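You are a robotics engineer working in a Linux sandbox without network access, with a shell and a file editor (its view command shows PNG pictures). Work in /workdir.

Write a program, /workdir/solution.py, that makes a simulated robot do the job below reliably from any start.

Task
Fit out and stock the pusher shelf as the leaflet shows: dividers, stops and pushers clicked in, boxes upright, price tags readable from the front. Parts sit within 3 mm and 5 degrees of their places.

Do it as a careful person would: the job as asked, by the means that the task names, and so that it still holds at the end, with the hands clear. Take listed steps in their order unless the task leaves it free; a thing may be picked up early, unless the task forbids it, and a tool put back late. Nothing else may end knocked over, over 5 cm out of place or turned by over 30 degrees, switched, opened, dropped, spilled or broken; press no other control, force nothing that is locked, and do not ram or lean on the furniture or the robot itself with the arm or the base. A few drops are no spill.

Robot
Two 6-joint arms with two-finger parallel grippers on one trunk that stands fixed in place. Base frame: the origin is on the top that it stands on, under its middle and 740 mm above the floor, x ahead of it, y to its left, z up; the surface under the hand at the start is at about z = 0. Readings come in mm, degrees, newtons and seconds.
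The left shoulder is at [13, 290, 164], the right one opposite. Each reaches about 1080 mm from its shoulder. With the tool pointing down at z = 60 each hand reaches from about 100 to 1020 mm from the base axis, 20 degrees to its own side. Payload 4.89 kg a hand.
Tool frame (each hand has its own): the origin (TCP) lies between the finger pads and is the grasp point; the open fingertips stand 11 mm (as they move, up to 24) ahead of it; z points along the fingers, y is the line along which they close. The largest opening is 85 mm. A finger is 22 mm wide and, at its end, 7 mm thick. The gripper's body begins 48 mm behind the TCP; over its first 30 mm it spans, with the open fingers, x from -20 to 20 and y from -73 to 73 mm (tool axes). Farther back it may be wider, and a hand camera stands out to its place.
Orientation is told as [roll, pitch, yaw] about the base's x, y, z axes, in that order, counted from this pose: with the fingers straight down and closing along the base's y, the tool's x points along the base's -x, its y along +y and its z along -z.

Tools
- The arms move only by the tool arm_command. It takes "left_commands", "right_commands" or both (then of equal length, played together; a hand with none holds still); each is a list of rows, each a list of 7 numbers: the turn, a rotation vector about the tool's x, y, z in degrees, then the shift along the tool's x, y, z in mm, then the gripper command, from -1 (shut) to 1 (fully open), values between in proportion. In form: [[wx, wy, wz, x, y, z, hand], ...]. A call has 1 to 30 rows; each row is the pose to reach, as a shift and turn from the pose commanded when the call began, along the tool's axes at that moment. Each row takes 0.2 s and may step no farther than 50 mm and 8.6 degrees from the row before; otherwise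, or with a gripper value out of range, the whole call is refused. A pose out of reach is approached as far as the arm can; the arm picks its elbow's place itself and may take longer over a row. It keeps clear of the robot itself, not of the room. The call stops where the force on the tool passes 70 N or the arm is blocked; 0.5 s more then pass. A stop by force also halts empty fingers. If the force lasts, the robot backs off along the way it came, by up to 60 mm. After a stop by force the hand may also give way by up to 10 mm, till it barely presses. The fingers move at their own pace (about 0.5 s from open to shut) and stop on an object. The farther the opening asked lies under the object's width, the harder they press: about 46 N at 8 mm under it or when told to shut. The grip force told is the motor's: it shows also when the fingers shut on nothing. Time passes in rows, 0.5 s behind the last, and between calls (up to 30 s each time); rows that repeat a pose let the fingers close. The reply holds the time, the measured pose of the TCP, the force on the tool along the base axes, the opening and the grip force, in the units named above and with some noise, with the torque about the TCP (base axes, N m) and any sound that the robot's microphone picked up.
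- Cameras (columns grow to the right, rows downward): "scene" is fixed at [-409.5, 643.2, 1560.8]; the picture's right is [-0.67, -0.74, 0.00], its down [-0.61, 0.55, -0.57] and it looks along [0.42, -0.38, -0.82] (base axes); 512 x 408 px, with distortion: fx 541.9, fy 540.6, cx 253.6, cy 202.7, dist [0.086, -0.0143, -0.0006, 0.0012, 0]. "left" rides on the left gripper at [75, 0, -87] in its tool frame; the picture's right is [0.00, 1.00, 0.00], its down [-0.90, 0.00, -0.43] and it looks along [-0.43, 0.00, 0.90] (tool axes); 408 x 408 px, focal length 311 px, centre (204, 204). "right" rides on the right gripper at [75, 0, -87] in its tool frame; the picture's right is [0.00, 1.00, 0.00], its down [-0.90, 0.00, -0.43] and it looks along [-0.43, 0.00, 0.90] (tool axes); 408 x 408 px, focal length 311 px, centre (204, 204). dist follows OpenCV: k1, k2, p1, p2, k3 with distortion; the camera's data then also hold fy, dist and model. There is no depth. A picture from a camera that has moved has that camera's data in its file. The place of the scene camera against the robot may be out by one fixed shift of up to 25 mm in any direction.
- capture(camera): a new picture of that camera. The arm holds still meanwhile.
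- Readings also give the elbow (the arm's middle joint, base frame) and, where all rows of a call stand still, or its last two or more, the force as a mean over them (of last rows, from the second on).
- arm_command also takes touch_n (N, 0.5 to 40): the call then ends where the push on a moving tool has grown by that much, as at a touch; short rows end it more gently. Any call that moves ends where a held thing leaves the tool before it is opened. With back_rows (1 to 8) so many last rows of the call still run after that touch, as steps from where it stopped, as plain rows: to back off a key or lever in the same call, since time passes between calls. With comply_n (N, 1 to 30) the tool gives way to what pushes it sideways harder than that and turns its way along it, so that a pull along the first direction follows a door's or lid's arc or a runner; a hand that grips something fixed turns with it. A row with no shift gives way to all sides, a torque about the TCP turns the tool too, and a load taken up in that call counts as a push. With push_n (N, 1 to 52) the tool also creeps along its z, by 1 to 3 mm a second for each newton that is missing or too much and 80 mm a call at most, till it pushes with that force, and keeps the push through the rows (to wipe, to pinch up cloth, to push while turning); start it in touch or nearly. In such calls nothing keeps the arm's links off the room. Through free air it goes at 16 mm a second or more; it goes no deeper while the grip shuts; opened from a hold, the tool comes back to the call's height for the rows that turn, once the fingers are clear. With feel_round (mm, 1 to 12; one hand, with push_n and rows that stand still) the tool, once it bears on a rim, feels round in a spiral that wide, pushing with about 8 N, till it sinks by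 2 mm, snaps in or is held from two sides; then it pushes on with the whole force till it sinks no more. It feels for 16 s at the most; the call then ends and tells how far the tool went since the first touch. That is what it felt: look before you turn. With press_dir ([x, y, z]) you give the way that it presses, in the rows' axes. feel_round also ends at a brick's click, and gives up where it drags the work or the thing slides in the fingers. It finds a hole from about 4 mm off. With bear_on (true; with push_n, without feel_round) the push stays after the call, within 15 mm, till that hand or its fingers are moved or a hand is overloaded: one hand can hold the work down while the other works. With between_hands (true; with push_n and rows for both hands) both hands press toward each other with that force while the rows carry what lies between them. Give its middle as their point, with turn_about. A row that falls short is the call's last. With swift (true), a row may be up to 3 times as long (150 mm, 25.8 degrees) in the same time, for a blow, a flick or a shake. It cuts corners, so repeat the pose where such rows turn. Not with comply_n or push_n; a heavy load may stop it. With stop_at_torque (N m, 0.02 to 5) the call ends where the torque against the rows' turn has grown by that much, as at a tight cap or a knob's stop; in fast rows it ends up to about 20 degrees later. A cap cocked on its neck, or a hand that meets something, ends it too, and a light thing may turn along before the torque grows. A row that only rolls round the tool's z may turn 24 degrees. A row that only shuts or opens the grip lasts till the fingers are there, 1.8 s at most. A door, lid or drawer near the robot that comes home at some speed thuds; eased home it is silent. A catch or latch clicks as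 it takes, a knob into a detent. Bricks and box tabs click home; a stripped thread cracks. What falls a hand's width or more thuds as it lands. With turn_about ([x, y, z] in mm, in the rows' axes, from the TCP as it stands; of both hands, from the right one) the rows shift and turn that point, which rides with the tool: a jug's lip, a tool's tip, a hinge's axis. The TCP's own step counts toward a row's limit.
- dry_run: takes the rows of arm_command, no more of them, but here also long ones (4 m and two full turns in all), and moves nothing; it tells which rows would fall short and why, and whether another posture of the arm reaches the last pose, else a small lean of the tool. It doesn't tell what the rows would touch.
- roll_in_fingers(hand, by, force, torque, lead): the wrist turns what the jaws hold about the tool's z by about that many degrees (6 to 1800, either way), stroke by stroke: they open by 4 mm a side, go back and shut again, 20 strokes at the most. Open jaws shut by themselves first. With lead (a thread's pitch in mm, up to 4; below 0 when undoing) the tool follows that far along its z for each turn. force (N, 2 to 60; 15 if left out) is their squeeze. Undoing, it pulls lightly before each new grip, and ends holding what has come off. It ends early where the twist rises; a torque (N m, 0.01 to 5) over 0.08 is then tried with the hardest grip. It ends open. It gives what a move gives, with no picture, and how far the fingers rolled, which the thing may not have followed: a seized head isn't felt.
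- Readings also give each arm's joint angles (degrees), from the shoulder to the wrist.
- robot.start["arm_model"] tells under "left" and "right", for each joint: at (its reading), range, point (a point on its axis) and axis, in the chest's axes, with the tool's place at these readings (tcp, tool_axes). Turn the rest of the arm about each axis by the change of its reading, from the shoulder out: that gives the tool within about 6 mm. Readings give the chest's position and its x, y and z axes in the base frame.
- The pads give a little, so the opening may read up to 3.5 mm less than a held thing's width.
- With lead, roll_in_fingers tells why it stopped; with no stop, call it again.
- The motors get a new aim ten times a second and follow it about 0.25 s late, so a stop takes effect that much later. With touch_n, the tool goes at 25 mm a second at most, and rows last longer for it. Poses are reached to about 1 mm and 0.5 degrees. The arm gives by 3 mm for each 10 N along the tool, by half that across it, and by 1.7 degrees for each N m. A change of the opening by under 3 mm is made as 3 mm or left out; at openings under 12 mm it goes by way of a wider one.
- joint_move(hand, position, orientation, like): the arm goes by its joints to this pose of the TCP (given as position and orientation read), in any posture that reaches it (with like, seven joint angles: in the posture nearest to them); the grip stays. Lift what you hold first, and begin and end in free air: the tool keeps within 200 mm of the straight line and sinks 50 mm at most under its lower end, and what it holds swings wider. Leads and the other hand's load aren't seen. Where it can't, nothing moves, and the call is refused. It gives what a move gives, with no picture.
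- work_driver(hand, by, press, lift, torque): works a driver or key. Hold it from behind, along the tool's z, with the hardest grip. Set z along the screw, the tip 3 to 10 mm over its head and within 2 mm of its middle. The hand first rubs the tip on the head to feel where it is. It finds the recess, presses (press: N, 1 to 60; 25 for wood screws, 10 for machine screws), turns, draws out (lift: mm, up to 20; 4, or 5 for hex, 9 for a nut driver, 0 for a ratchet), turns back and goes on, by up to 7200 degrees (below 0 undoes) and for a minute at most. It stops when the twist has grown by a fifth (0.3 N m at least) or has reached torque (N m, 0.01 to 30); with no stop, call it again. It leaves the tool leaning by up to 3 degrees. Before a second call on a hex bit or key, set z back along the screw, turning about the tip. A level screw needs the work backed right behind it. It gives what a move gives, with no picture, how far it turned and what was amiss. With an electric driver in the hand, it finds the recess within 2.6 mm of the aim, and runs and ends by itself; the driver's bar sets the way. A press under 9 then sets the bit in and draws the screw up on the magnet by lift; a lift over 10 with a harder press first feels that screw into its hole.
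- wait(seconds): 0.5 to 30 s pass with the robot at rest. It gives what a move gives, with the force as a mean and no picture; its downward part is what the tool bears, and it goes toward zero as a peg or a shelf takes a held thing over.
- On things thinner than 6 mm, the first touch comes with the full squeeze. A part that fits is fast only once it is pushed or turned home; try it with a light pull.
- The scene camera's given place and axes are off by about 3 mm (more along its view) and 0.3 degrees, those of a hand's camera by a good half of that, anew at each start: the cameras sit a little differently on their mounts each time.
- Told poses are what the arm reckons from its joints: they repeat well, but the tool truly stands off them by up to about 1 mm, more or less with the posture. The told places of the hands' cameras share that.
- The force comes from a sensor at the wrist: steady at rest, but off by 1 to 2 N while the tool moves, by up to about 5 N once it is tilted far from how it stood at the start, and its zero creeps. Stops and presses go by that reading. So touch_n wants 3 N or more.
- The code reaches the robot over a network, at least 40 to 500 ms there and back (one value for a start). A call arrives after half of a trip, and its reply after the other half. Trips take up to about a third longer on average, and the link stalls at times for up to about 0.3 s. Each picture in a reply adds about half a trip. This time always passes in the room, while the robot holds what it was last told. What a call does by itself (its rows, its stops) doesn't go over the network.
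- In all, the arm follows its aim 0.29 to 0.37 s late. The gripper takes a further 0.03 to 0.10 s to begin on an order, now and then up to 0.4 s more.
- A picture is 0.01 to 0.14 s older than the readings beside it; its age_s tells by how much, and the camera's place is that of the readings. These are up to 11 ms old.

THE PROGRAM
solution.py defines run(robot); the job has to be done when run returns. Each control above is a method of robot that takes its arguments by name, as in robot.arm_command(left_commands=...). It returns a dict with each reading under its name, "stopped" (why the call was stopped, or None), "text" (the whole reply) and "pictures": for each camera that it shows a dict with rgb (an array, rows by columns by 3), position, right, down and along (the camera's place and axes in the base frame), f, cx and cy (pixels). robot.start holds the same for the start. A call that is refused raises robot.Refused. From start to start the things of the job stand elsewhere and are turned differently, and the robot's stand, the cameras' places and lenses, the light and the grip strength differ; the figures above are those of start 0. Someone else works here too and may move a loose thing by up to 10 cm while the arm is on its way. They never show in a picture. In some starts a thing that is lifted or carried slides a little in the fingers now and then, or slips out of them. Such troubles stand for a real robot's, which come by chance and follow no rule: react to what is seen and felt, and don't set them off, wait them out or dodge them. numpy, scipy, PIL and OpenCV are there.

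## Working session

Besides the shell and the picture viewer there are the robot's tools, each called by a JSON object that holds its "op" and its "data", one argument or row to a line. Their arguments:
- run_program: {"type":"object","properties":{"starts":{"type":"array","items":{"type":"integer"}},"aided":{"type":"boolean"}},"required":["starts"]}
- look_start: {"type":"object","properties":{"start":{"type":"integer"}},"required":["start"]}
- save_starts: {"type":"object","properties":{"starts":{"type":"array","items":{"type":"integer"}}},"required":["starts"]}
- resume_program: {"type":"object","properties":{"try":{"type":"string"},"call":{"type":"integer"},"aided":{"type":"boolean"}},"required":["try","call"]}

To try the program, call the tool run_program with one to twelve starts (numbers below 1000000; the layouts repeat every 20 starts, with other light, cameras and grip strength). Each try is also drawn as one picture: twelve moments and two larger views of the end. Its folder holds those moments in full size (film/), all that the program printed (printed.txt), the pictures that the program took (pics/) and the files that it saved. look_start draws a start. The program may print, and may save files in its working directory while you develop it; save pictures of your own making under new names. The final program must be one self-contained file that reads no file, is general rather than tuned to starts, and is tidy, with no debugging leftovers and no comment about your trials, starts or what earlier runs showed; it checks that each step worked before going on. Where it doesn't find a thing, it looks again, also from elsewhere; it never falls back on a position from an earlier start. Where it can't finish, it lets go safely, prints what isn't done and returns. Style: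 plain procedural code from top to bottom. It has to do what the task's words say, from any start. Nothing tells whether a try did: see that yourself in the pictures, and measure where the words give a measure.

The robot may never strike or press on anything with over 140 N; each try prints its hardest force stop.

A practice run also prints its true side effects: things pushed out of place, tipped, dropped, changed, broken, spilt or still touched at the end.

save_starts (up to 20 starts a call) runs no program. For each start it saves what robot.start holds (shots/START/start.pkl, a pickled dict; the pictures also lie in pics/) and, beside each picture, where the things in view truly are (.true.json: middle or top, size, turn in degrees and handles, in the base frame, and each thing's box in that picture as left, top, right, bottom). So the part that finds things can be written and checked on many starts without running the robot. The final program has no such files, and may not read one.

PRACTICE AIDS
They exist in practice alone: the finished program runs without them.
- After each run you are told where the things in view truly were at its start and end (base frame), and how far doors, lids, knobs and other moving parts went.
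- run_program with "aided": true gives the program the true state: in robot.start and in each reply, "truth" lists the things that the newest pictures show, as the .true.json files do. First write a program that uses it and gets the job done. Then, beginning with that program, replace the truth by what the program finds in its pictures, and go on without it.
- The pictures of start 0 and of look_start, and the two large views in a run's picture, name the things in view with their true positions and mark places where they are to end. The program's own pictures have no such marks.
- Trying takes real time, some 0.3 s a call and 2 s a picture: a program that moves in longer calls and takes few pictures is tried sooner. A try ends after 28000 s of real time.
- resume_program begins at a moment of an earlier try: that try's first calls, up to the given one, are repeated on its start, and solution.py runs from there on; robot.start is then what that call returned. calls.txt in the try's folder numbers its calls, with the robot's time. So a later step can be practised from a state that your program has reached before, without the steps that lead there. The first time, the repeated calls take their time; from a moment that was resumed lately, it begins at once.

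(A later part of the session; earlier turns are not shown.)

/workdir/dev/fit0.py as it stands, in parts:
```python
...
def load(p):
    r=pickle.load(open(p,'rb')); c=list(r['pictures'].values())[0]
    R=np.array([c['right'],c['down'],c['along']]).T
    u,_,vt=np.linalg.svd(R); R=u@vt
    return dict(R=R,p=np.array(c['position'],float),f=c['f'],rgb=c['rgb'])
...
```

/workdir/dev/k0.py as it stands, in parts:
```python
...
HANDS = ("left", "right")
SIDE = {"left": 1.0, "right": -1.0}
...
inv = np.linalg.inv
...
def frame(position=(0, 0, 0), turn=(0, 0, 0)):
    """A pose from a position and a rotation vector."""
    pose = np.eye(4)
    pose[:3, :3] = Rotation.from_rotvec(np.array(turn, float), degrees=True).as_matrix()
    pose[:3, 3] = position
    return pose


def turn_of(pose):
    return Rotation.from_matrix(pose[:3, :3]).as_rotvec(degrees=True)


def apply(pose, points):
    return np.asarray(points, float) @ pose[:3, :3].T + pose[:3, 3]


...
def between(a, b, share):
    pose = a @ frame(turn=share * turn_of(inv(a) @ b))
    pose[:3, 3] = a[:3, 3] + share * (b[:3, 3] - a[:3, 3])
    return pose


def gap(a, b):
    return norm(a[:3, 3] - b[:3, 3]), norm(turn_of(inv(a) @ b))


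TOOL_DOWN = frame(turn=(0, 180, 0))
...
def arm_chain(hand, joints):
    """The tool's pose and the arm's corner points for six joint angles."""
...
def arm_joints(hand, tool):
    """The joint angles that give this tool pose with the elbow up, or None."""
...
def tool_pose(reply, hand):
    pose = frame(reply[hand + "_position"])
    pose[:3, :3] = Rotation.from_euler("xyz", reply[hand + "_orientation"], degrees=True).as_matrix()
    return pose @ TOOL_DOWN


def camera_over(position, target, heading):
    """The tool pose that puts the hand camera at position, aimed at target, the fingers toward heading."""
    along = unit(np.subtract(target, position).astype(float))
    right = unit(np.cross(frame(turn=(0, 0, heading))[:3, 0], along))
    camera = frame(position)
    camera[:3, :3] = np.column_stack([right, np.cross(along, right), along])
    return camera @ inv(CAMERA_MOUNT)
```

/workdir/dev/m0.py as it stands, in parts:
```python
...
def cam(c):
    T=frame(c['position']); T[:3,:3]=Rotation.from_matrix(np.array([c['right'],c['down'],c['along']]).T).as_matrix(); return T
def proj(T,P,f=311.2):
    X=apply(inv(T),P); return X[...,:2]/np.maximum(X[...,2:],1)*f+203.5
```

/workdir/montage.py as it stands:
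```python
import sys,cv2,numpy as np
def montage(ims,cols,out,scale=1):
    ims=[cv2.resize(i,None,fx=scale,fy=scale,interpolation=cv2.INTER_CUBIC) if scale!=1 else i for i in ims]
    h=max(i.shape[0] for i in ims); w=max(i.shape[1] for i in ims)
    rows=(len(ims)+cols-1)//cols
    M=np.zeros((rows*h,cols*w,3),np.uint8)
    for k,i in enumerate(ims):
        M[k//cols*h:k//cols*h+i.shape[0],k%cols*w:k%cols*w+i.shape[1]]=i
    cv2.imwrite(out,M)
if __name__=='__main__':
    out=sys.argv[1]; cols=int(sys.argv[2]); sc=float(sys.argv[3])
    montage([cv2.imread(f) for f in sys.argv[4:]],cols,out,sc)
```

View /workdir/view/a.png

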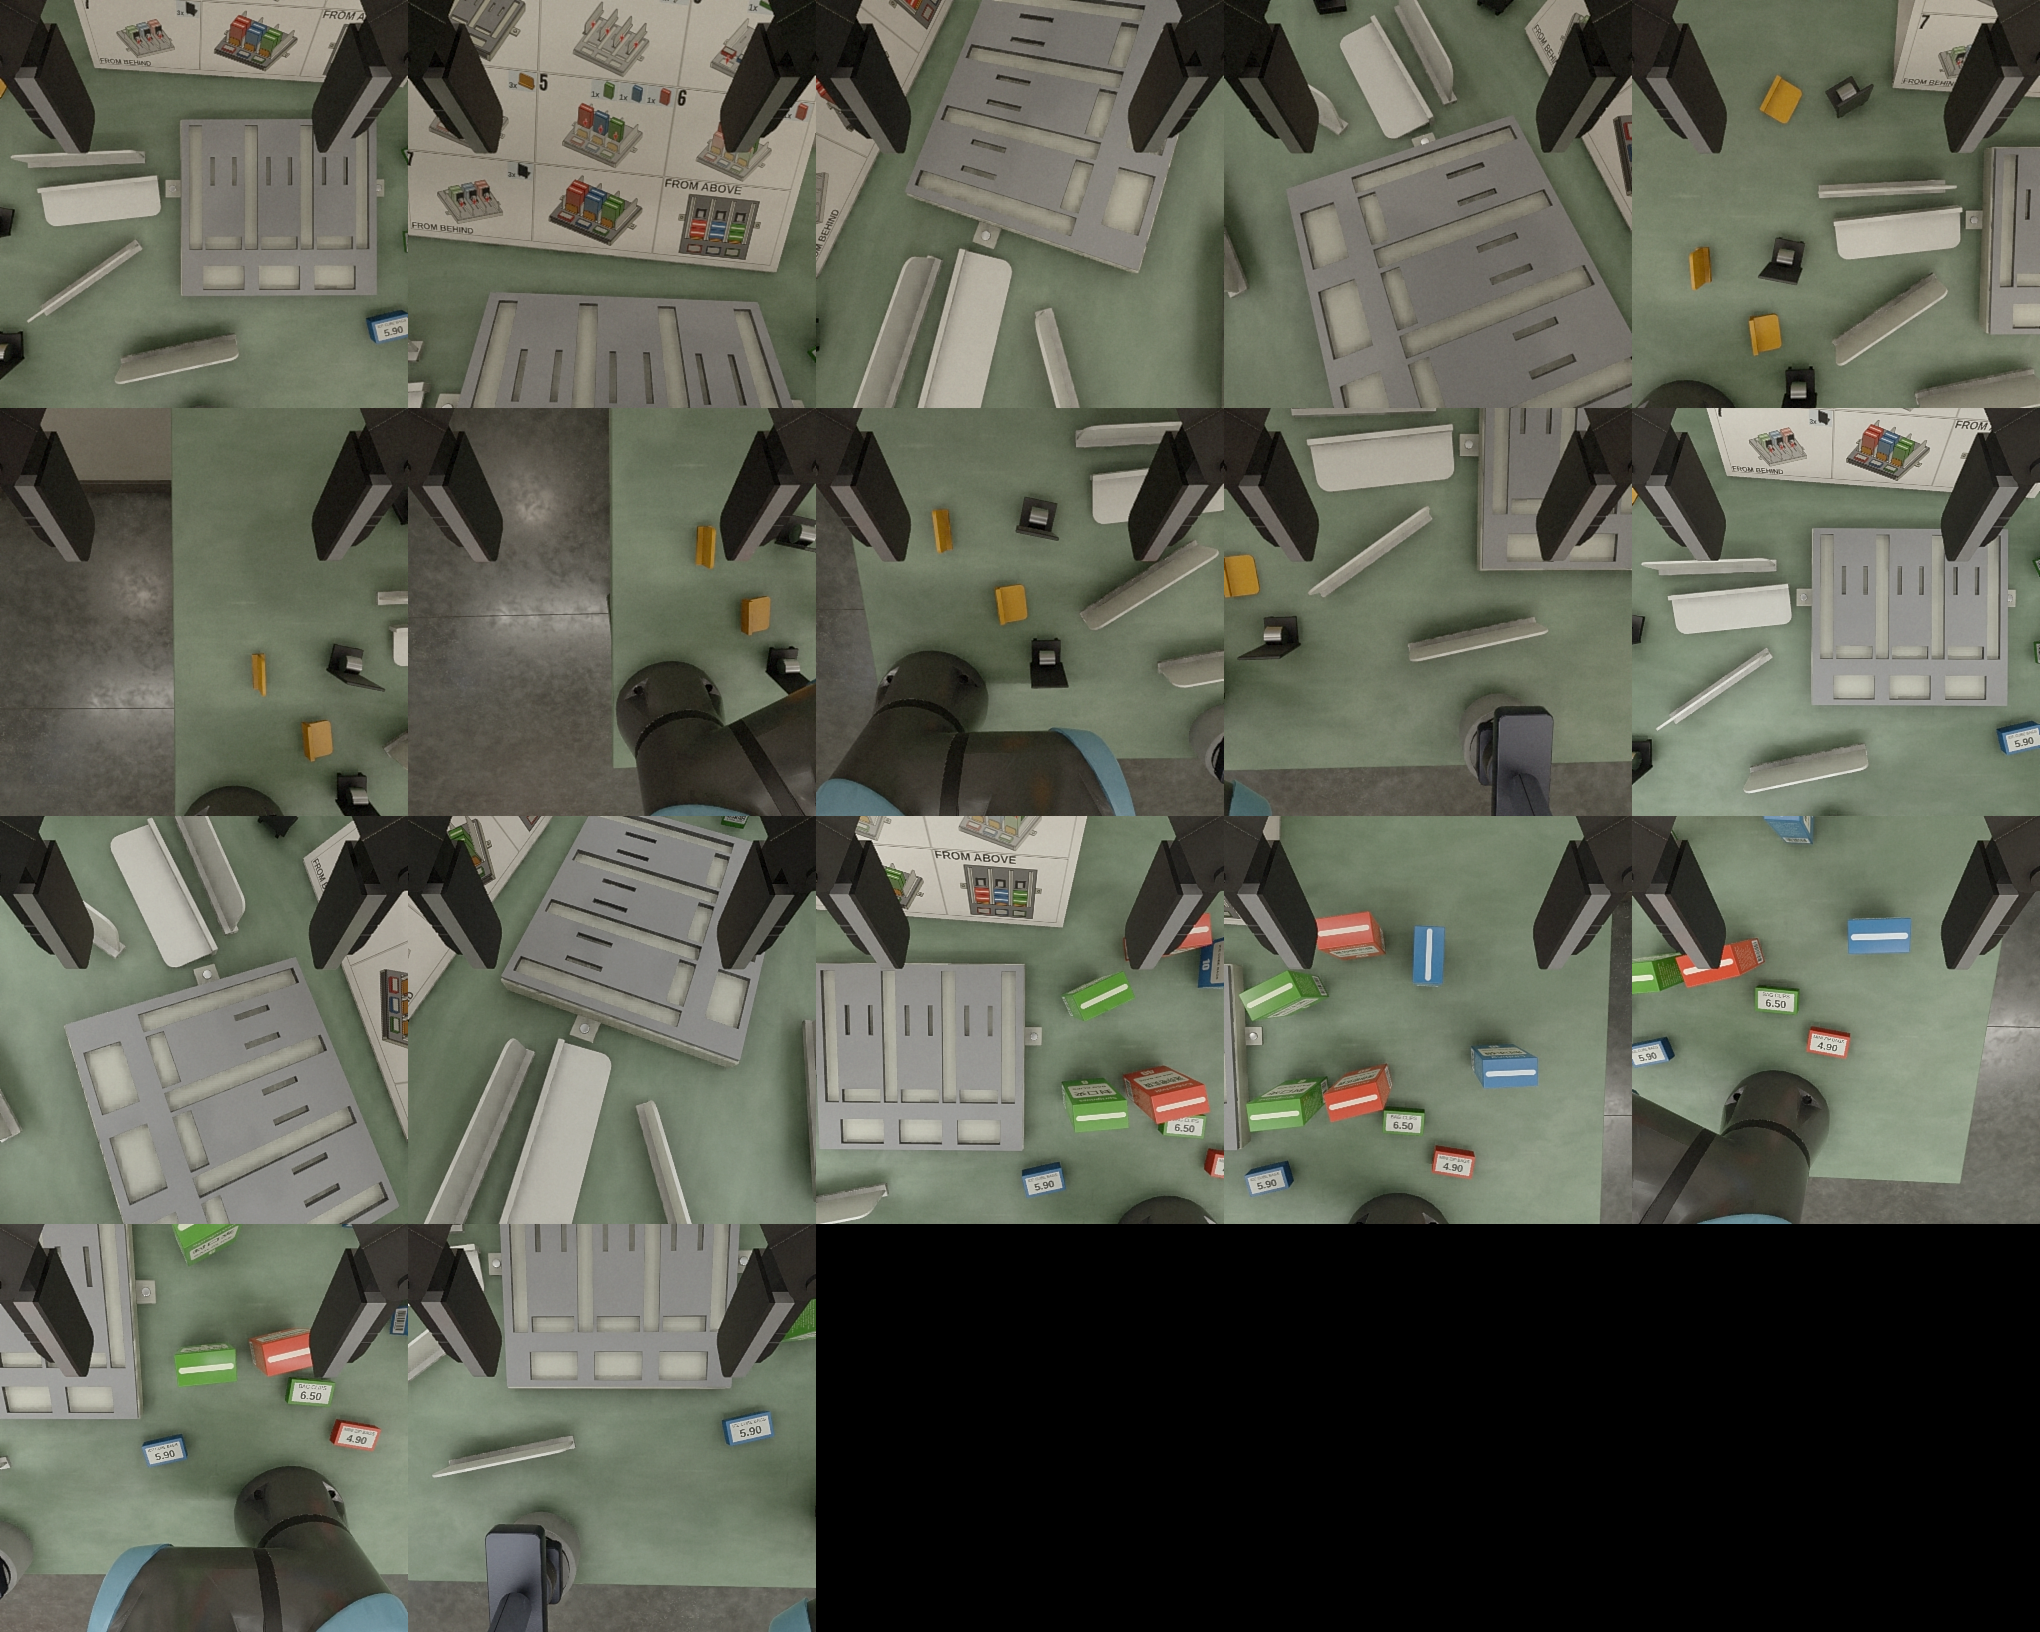

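View /workdir/view/b.png

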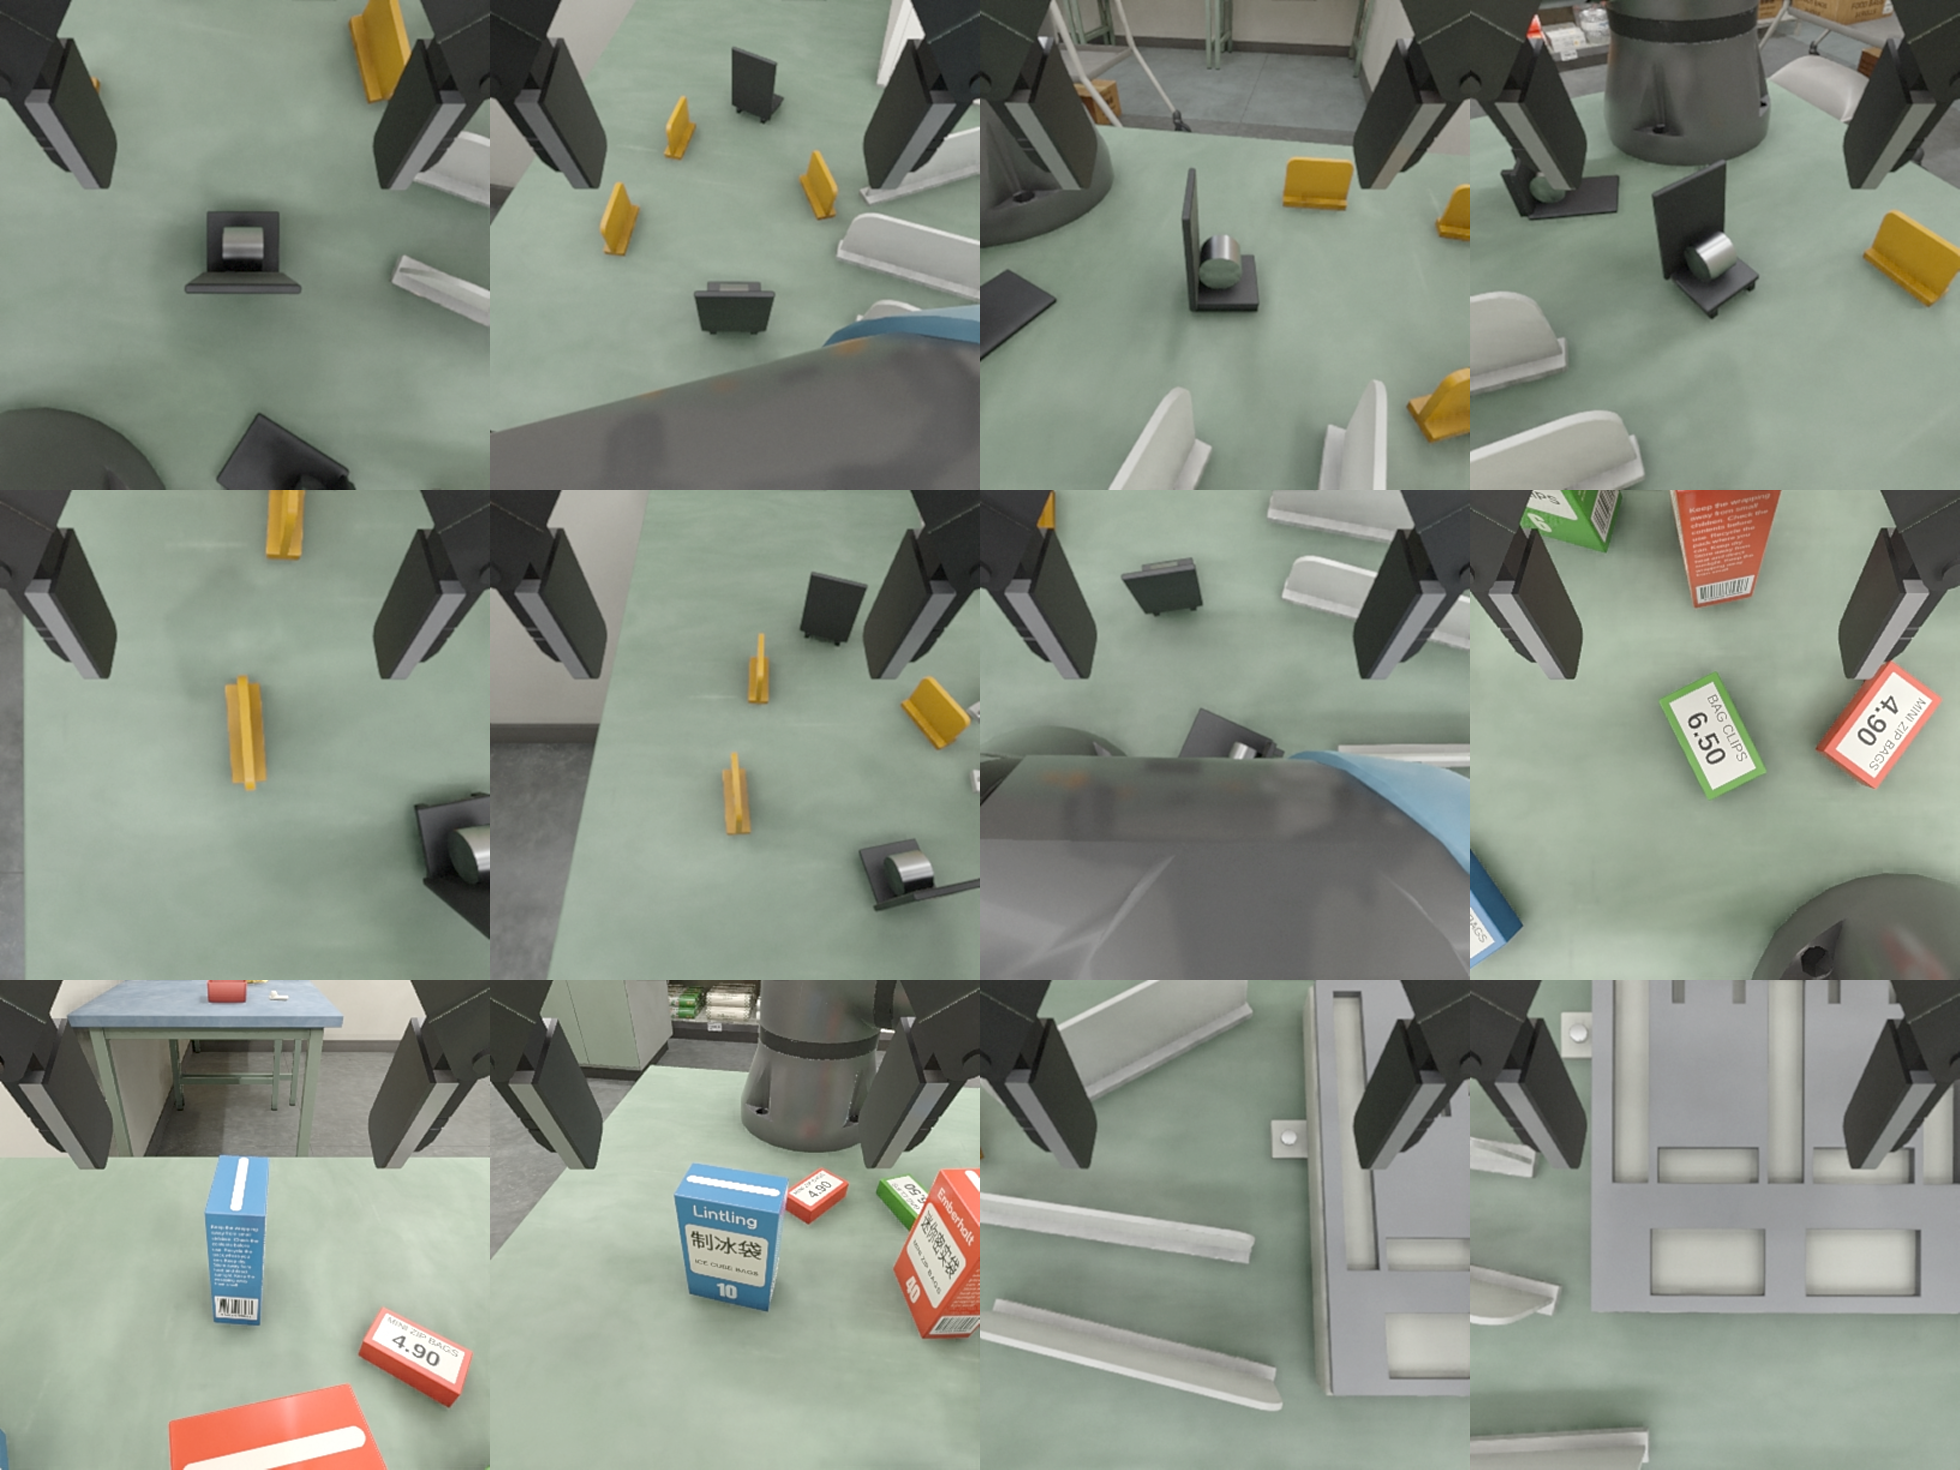

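```bash
cd /workdir; cat dev/t4.py | head -60; python3 - <<'E'
import pickle,numpy as np
D=pickle.load(open('data/px.pkl','rb'))
for k,d in list(D.items())[:4]: print(k,{c:np.shape(v) for c,v in d.items()})
E
```

```text
import sys,pickle,json; sys.path.insert(0,'dev')
from m0 import *
M=mk(Q); out={}
def lab(t):
    n=t['name']; k='divider' if 'divider' in n else 'stop' if 'stop' in n else 'pusher' if 'pusher' in n else 'tag' if 'tag' in n else 'box'
    c={'divider':'white','stop':'orange','pusher':'black'}.get(k) or ('red' if 'zip' in n or 'red' in n else 'blue' if 'ice' in n or 'blue' in n else 'green')
    return k,c
for s in (0,5,7,9,15,16,17,19):
    P=pickle.load(open(f'data/survey{s}.pkl','rb')); tr=json.load(open(f'shots/{s}/pics/000_scene.true.json'))['things']
    for h in HANDS:
        px={}
        for i,(hh,c,r) in enumerate(P):
            if hh!=h: continue
            T=cam(c); im=cv2.GaussianBlur(c['rgb'].astype('f4'),(0,0),.8); L=np.zeros((408,408),int); cnt=np.zeros((408,408),int); ms=[]
            free=np.ones((408,408),bool); free[235:,:110]=0; free[235:,300:]=0; free[385:]=0
            for t in tr:
                if t['tilt']: continue
                k,col=lab(t); X=frame([*t['centre'][:2],0],(0,0,t['yaw']+90)); m=np.zeros((408,408),'u1')
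                for so in M[k][:4]: cv2.fillConvexPoly(m,cv2.convexHull(np.clip(proj(T,apply(X,so['corners'])),-3000,3000).round().astype('i4')),1)
                cnt+=cv2.dilate(m,np.ones((9,9)))>0; ms.append((col,m))
            for col,m in ms:
                px.setdefault(col,[]).append(im[(cv2.erode(m,np.ones((5,5)))>0)&free&(cnt==1)])
                px.setdefault('table',[]).append(im[(cv2.dilate(m,np.ones((25,25)))>0)&free&(cnt==0)])
            if i in(0,9): px.setdefault('shelf',[]).append(im[150:260,150:230].reshape(-1,3))
        out[s,h]={k:np.vstack(v) for k,v in px.items()}
pickle.dump(out,open('data/px.pkl','wb'))
cols=dict(table=(0,120,0),white=(255,255,255),orange=(0,160,255),black=(255,0,255),red=(0,0,255),blue=(255,80,0),green=(0,255,0),shelf=(255,255,0))
ims=[]
for key,d in out.items():
    t=np.median(np.log(d['table']+8),0); im=np.zeros((400,480,3),'u1')
    print(key,np.exp(t).round()-8,'white',(lambda v:np.round([v[0]-v[1],v[2]-v[1],v[1]],2))(np.median(np.log(d['white']+8),0)-t) if len(d['white']) else '','shelf',(lambda v:np.round([v[0]-v[1],v[2]-v[1],v[1]],2))(np.median(np.log(d['shelf']+8),0)-t))
    for k in ['table','shelf','white','orange','black','red','blue','green']:
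        v=d[k]
        if not len(v): continue
        v=np.log(v[np.random.randint(len(v),size=2500)]+8)-t
        x=((v[:,0]-v[:,1])*200+180).astype(int).clip(0,479); y=(170-(v[:,2]-v[:,1])*200).astype(int).clip(0,399); im[y,x]=cols[k]
    im[170,::4]=90; im[::4,180]=90; im[0]=255; im[:,0]=255; ims.append(im)
sys.path.insert(0,'.'); from montage import montage
montage(ims,4,'view/a.png')
(0, 'left') {'red': (28, 3), 'table': (69077, 3), 'blue': (2050, 3), 'green': (8280, 3), 'white': (35492, 3), 'orange': (416, 3), 'black': (3462, 3), 'shelf': (8800, 3)}
(0, 'right') {'red': (11086, 3), 'table': (71417, 3), 'blue': (15229, 3), 'green': (11305, 3), 'white': (17272, 3), 'orange': (0, 3), 'black': (0, 3), 'shelf': (8800, 3)}
(5, 'left') {'red': (558, 3), 'table': (74008, 3), 'blue': (1813, 3), 'green': (15840, 3), 'white': (32643, 3), 'orange': (1457, 3), 'black': (3479, 3), 'shelf': (8800, 3)}
(5, 'right') {'red': (12531, 3), 'table': (66610, 3), 'blue': (12705, 3), 'green': (15499, 3), 'white': (12179, 3), 'orange': (0, 3), 'black': (0, 3), 'shelf': (8800, 3)}
```

```bash
cd /workdir; sed -i 's/v=d\[k\]/v=d.get(k,[])/' dev/t4.py; python3 dev/t4.py
```

```text
(0, 'left') [121. 133. 107.] white [0.1  0.09 0.2 ] shelf [0.11 0.15 0.16]
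(0, 'right') [125. 135. 108.] white [0.1  0.09 0.16] shelf [0.1  0.16 0.24]
(5, 'left') [104. 111.  87.] white [0.11 0.1  0.23] shelf [0.11 0.17 0.25]
(5, 'right') [84. 90. 68.] white [0.1  0.1  0.23] shelf [0.1  0.18 0.24]
(7, 'left') [79. 87. 67.] white [0.11 0.09 0.17] shelf [0.12 0.16 0.14]
(7, 'right') [ 90. 102.  81.] white [0.12 0.11 0.13] shelf [0.12 0.17 0.22]
(9, 'left') [ 90. 102.  81.] white [0.13 0.11 0.19] shelf [0.13 0.18 0.2 ]
(9, 'right') [79. 91. 72.] white [0.13 0.13 0.18] shelf [0.13 0.17 0.3 ]
(15, 'left') [102. 110.  84.] white [0.1  0.08 0.15] shelf [0.11 0.15 0.18]
(15, 'right') [ 95. 107.  81.] white [0.11 0.09 0.19] shelf [0.12 0.18 0.23]
(16, 'left') [120. 141. 121.] white [0.12 0.08 0.22] shelf [0.12 0.14 0.14]
(16, 'right') [109. 122. 100.] white [0.12 0.08 0.11] shelf [0.11 0.14 0.12]
(17, 'left') [78. 88. 64.] white [0.12 0.13 0.23] shelf [0.13 0.2  0.2 ]
(17, 'right') [83. 95. 69.] white [0.13 0.14 0.24] shelf [0.13 0.2  0.25]
(19, 'left') [88. 97. 73.] white [0.11 0.09 0.22] shelf [0.12 0.17 0.19]
(19, 'right') [95. 99. 70.] white [0.12 0.1  0.21] shelf [0.12 0.19 0.21]
```

View /workdir/view/a.png

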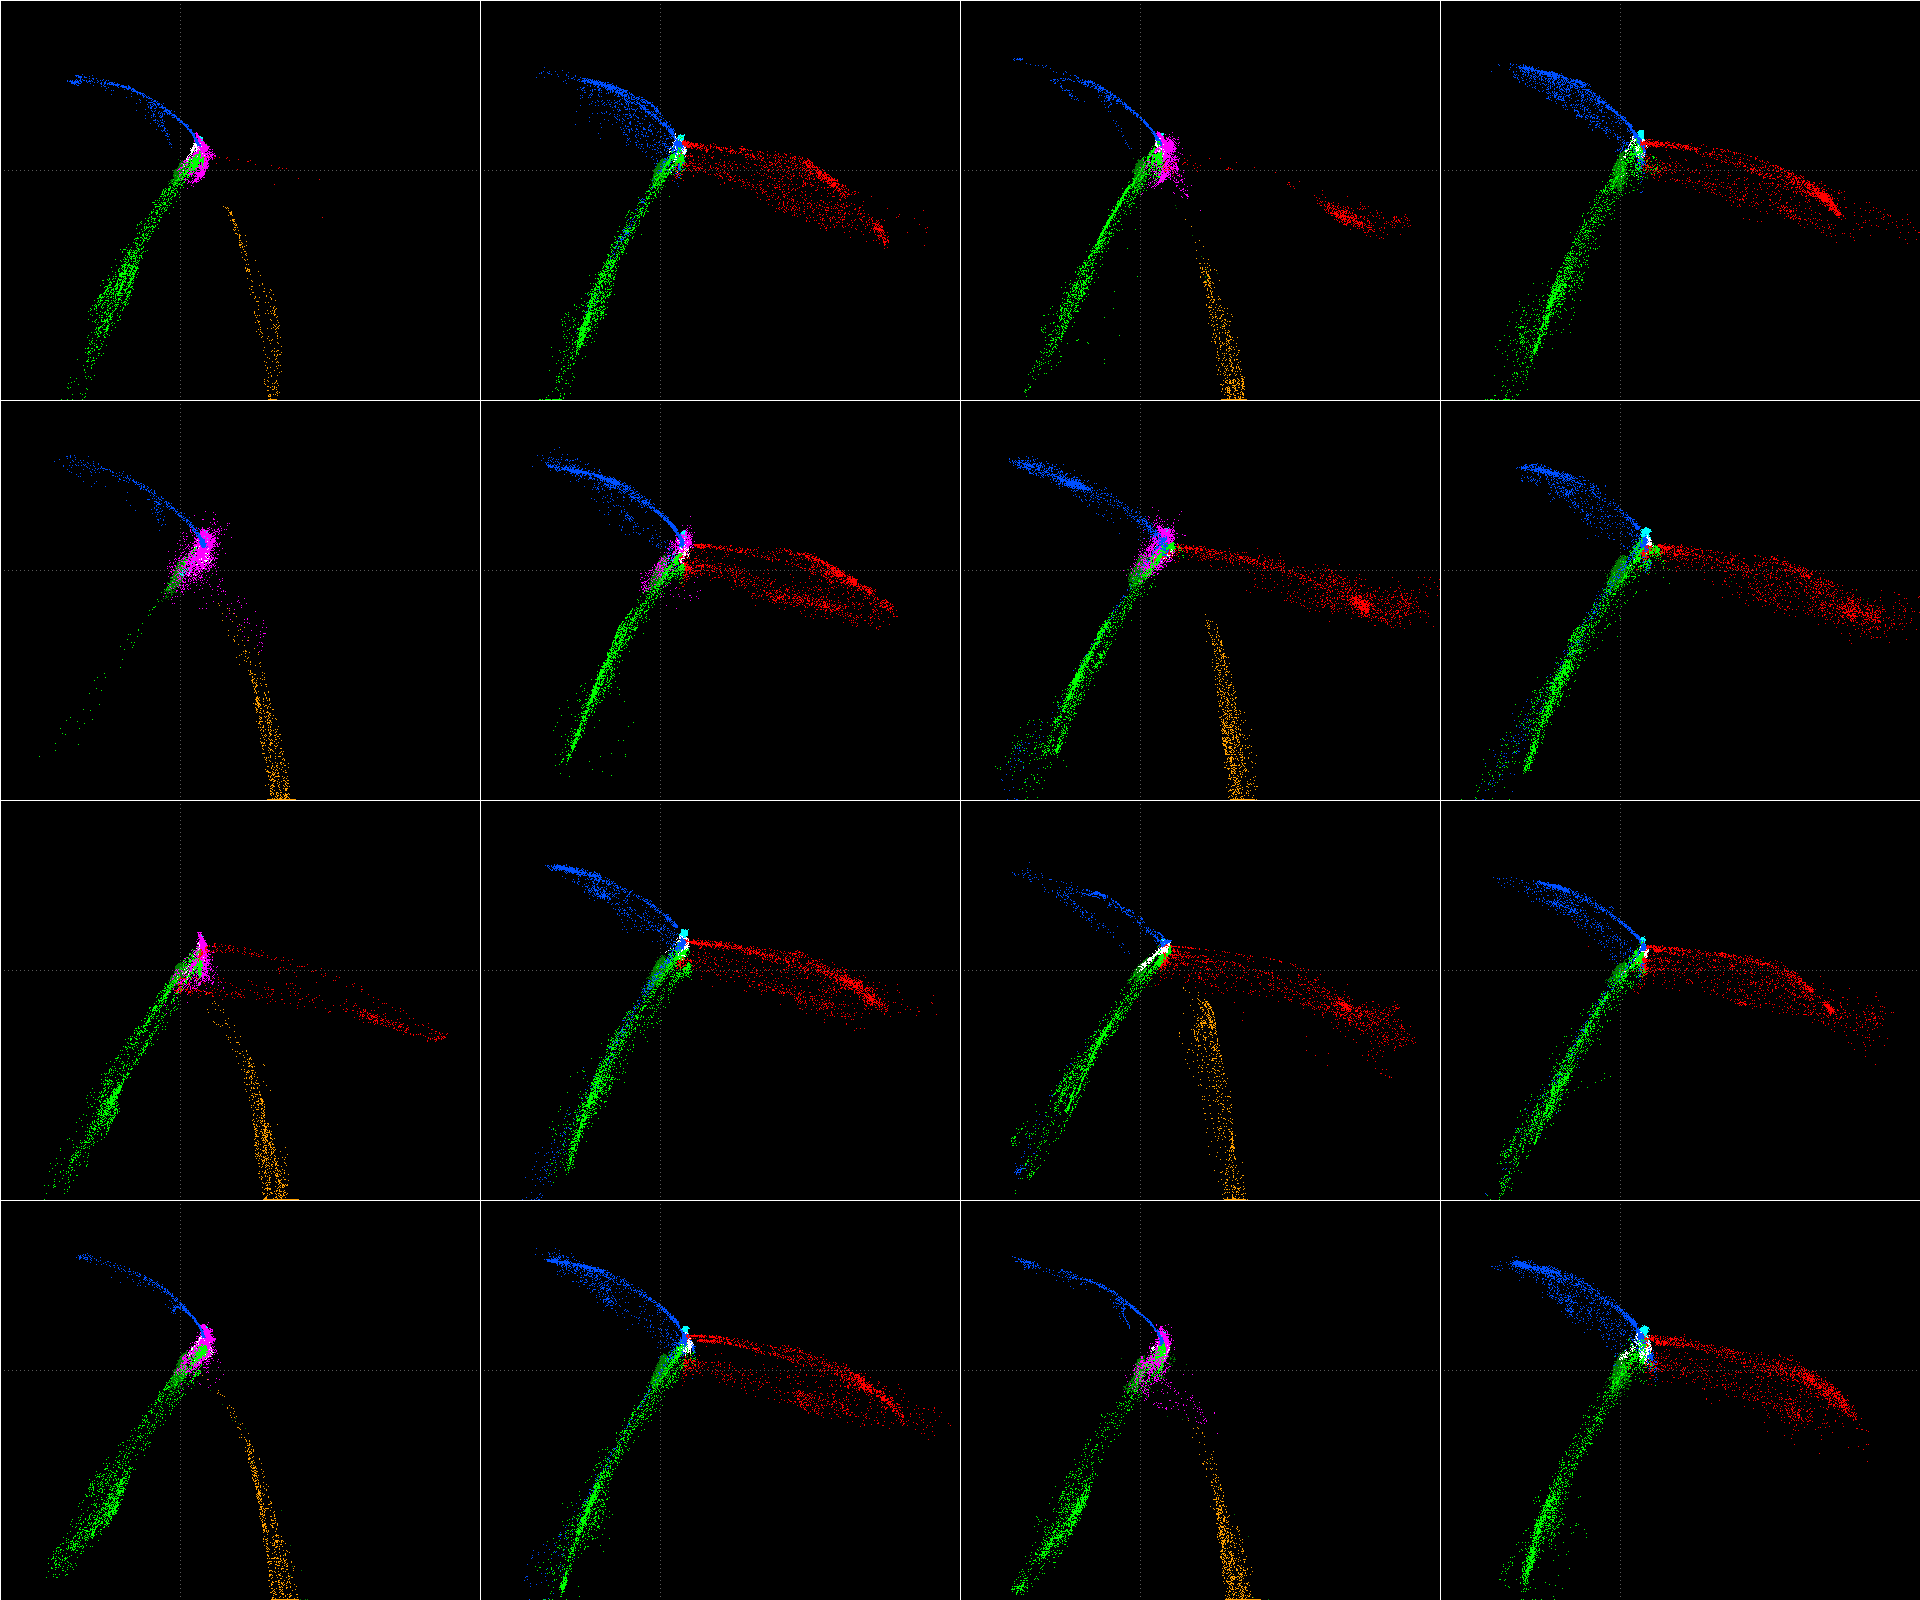

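```bash
cd /workdir; cat dev/k0.py > solution.py; cat >> solution.py <<'E'
import pickle
S={}
def rows(a,part,g): 
    a=inv(a); return [[*map(float,turn_of(a@p)),*map(float,(a@p)[:3,3]),g] for p in part]
def send(robot,h,path,g=1):
    poses=[]; a=tool_pose(S['last'],h)
    for b in path:
        d,w=gap(a,b); n=int(max(1,np.ceil(d/47),np.ceil(w/8.2)))
        poses+=[between(a,b,k/n) for k in range(1,n+1)]; a=b
    while poses:
        part,poses=poses[:20],poses[20:]
        r=robot.arm_command(**{h+'_commands':rows(tool_pose(S['last'],h),part,g)})
        S['last']=r
        if r['stopped'] or gap(tool_pose(r,h),part[-1])[0]>5:
            print('short',h,r['stopped'],gap(tool_pose(r,h),part[-1]),part[-1][:3,3]); return
def way(h,a,T):
    q0=arm_joints(h,a); q1=arm_joints(h,T)
    if q1 is None: return None
    n=int(max(1,np.ceil(abs(q1-q0).max()/25))); path=[]
    for k in range(1,n+1):
        P=arm_chain(h,q0+(q1-q0)*k/n)[-1]; P[2,3]=a[2,3]+(T[2,3]-a[2,3])*k/n; path.append(P)
    return path
def go(robot,h,T,g=1):
    p=way(h,tool_pose(S['last'],h),T)
    if p is None: print('no ik',h,T[:3,3]); return
    send(robot,h,p,g)
def run(robot):
    S['last']=robot.start; pics=[]
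    for h in HANDS:
        a=tool_pose(S['last'],h); a[2,3]=max(a[2,3],340); send(robot,h,[a])
    park={h:frame((330,SIDE[h]*640,340))@TOOL_DOWN for h in HANDS}
    go(robot,'right',park['right'])
    L=frame((330,130,230),(-35,0,0))
    go(robot,'left',L@TOOL_DOWN)
    mid=apply(L,(0,0,55))
    go(robot,'right',camera_over(mid+280*np.array([0,-np.cos(np.radians(35)),np.sin(np.radians(35))]),mid,90))
    for yaw,ws in((0,(85,3)),(-90,(85,58,28,3)),(90,(85,))):
        T=L@frame(turn=(0,0,yaw))@TOOL_DOWN
        go(robot,'left',T)
        for w in ws:
            send(robot,'left',[T]*4,w/42.5-1)
            r=robot.capture(camera='right'); r2=robot.capture(camera='left'); pics.append((r['pictures']['right'],r2['pictures']['left'],{k:v for k,v in S['last'].items() if k not in('pictures','text')}))
    pickle.dump(pics,open('hand.pkl','wb'))
    go(robot,'right',park['right'])
    home=frame((400,350,300))@TOOL_DOWN; go(robot,'left',home)
    rng=np.random.default_rng(1); out=[]
    while len(out)<400:
        rho=rng.uniform(100,260); az=rng.uniform(-110,60)
        p=np.array([60+rho*np.cos(np.radians(az)),420+rho*np.sin(np.radians(az)),rng.uniform(20,90)])
        T=frame(p,(0,0,rng.uniform(-180,180)))@frame(turn=(0,rng.choice([0,0,15,-15,-30,-45,-55,28]),0))@TOOL_DOWN
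        if arm_joints('left',T) is None: continue
        F=frame(160*np.array([np.cos(np.radians(az)),np.sin(np.radians(az)),0.]))@T
        if arm_joints('left',F) is None: continue
        path=way('left',home,F)+[T]
        try: r=robot.dry_run(left_commands=rows(home,path,1))
        except robot.Refused as e: print('refused',e); out.append(None); continue
        out.append((T,F,len(path),r['text']))
    pickle.dump(out,open('dry.pkl','wb'))
E
```

```text
(no output)
```

{"op": "run_program", "data": {
  "starts": [1]
}}

```text
start 1: the program ran to its end; ended at 108 s after 432 calls; force stops 0; side effects: none; picture: runs/009_start1/film.png
truly, at the start (base frame, mm): mini zip bag box middle [298.0, -329.0, 45.0], turned -168.0 degrees; mini zip bag box middle [439.0, -241.0, 45.0], turned -78.0 degrees; red price tag middle [209.0, -407.0, 8.0], turned 143.0 degrees; ice cube bag box middle [308.0, -461.0, 45.0], turned -95.0 degrees; ice cube bag box middle [425.0, -337.0, 45.0], turned -60.0 degrees; blue price tag middle [122.0, -208.0, 8.0], turned -145.0 degrees; bag clip box middle [317.0, -253.0, 45.0], turned -106.0 degrees; bag clip box middle [373.0, -243.0, 45.0], turned -87.0 degrees; green price tag middle [204.0, -329.0, 8.0], turned -154.0 degrees; shelf divider middle [128.0, 135.0, 27.0], turned 3.0 degrees; shelf divider middle [227.0, 182.0, 27.0], turned -13.0 degrees; shelf divider middle [293.0, 195.0, 27.0], turned -8.0 degrees; shelf divider middle [400.0, 186.0, 27.0], turned 31.0 degrees; front stop middle [290.0, 442.0, 18.0], turned 4.0 degrees; lane pusher middle [122.0, 294.0, 18.0], turned 159.0 degrees; front stop middle [355.0, 294.0, 18.0], turned 25.0 degrees
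truly, at the end (base frame, mm): mini zip bag box middle [298.0, -329.0, 45.0], turned -168.0 degrees; mini zip bag box middle [439.0, -241.0, 45.0], turned -78.0 degrees; red price tag middle [209.0, -407.0, 8.0], turned 143.0 degrees; ice cube bag box middle [308.0, -461.0, 45.0], turned -95.0 degrees; ice cube bag box middle [425.0, -337.0, 45.0], turned -60.0 degrees; blue price tag middle [122.0, -208.0, 8.0], turned -145.0 degrees; bag clip box middle [317.0, -253.0, 45.0], turned -106.0 degrees; bag clip box middle [373.0, -243.0, 45.0], turned -87.0 degrees; shelf divider middle [128.0, 135.0, 27.0], turned 3.0 degrees; shelf divider middle [227.0, 182.0, 27.0], turned -13.0 degrees; shelf divider middle [293.0, 195.0, 27.0], turned -8.0 degrees; shelf divider middle [400.0, 186.0, 27.0], turned 31.0 degrees; front stop middle [290.0, 442.0, 18.0], turned 4.0 degrees; front stop middle [355.0, 294.0, 18.0], turned 25.0 degrees; lane pusher middle [242.0, 343.0, 33.0], turned -79.0 degrees; front stop middle [396.0, 424.0, 18.0], turned -3.0 degrees
```

```bash
cd /workdir; cat > dev/t5.py <<'E'
import sys,pickle; sys.path[:0]=['dev','.']
from m0 import *
from montage import montage
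P=pickle.load(open('runs/009_start1/hand.pkl','rb')); ims=[]
for k,(c,c2,r) in enumerate(P):
    T=tool_pose(r,'left'); C=cam(c)
    g=np.arange(-120,120,.5); z=np.arange(-210,40,.5)
    A,Z=np.meshgrid(g,z); side=k<2
    pts=np.stack([A,0*A,Z] if side else [0*A,A,Z],-1)
    uv=proj(C,apply(T,pts)).astype('f4')
    im=cv2.remap(c['rgb'][...,::-1],uv[...,0],uv[...,1],cv2.INTER_CUBIC); im=((im/255.)**.5*255).astype('u1')
    o=im.copy()
    o[(z%20==0)]=(0,255,255); o[:,(g%20==0)]=(0,255,255); o[z==0]=(0,0,255); o[:,g==0]=(0,0,255)
    ims.append(cv2.addWeighted(im,.75,o,.25,0)); print(r['left_opening'],apply(inv(T),C[:3,3]).round())
ims.append(cv2.resize(P[5][1]['rgb'][...,::-1],(480,480)))
montage(ims,4,'view/a.png')
E
python3 dev/t5.py; python3 - <<'E'
import pickle,re,collections
D=pickle.load(open('/workdir/runs/009_start1/dry.pkl','rb'))
print(collections.Counter(re.sub(r'[-\d.]+','N',d[3])[:200] if d else None for d in D).most_common(8))
E
```

```text
85.3 [  -0. -280.  -55.]
3.1 [   0. -280.  -54.]
84.8 [-280.    1.  -55.]
58.8 [-281.   -1.  -54.]
27.6 [-281.   -1.  -54.]
3.1 [-279.    2.  -55.]
85.3 [280.   0. -54.]
[('every row is in reach', 180), ("left hand would fall short: row N (row N: the arm would meet the robot's body; short by N mm and N degrees; no clear posture reaches the last pose from here; it does with the tool turned by [N, N, N] ", 117), ("left hand would fall short: row N (row N: the arm would meet the robot's body; short by N mm and N degrees; no clear posture reaches the last pose from here)", 23), ("left hand would fall short: row N, N (row N: the arm would meet the robot's body; short by N mm and N degrees; another posture of the arm reaches the last pose)", 21), ("left hand would fall short: row N, N (row N: the arm would meet the robot's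 body; short by N mm and N degrees; no clear posture reaches the last pose from here; it does with the tool turned by [N, N, ", 17), ('left hand would fall short: row N, N (row N: joint N at its end (N is at the shoulder); short by N mm and N degrees; another posture of the arm reaches the last pose)', 14), ("left hand would fall short: row N, N, N (row N: the arm would meet the robot's body; short by N mm and N degrees; another posture of the arm reaches the last pose)", 7), ('left hand would fall short: row N, N, N (row N: joint N at its end (N is at the shoulder); short by N mm and N degrees; another posture of the arm reaches the last pose)', 5)]
```

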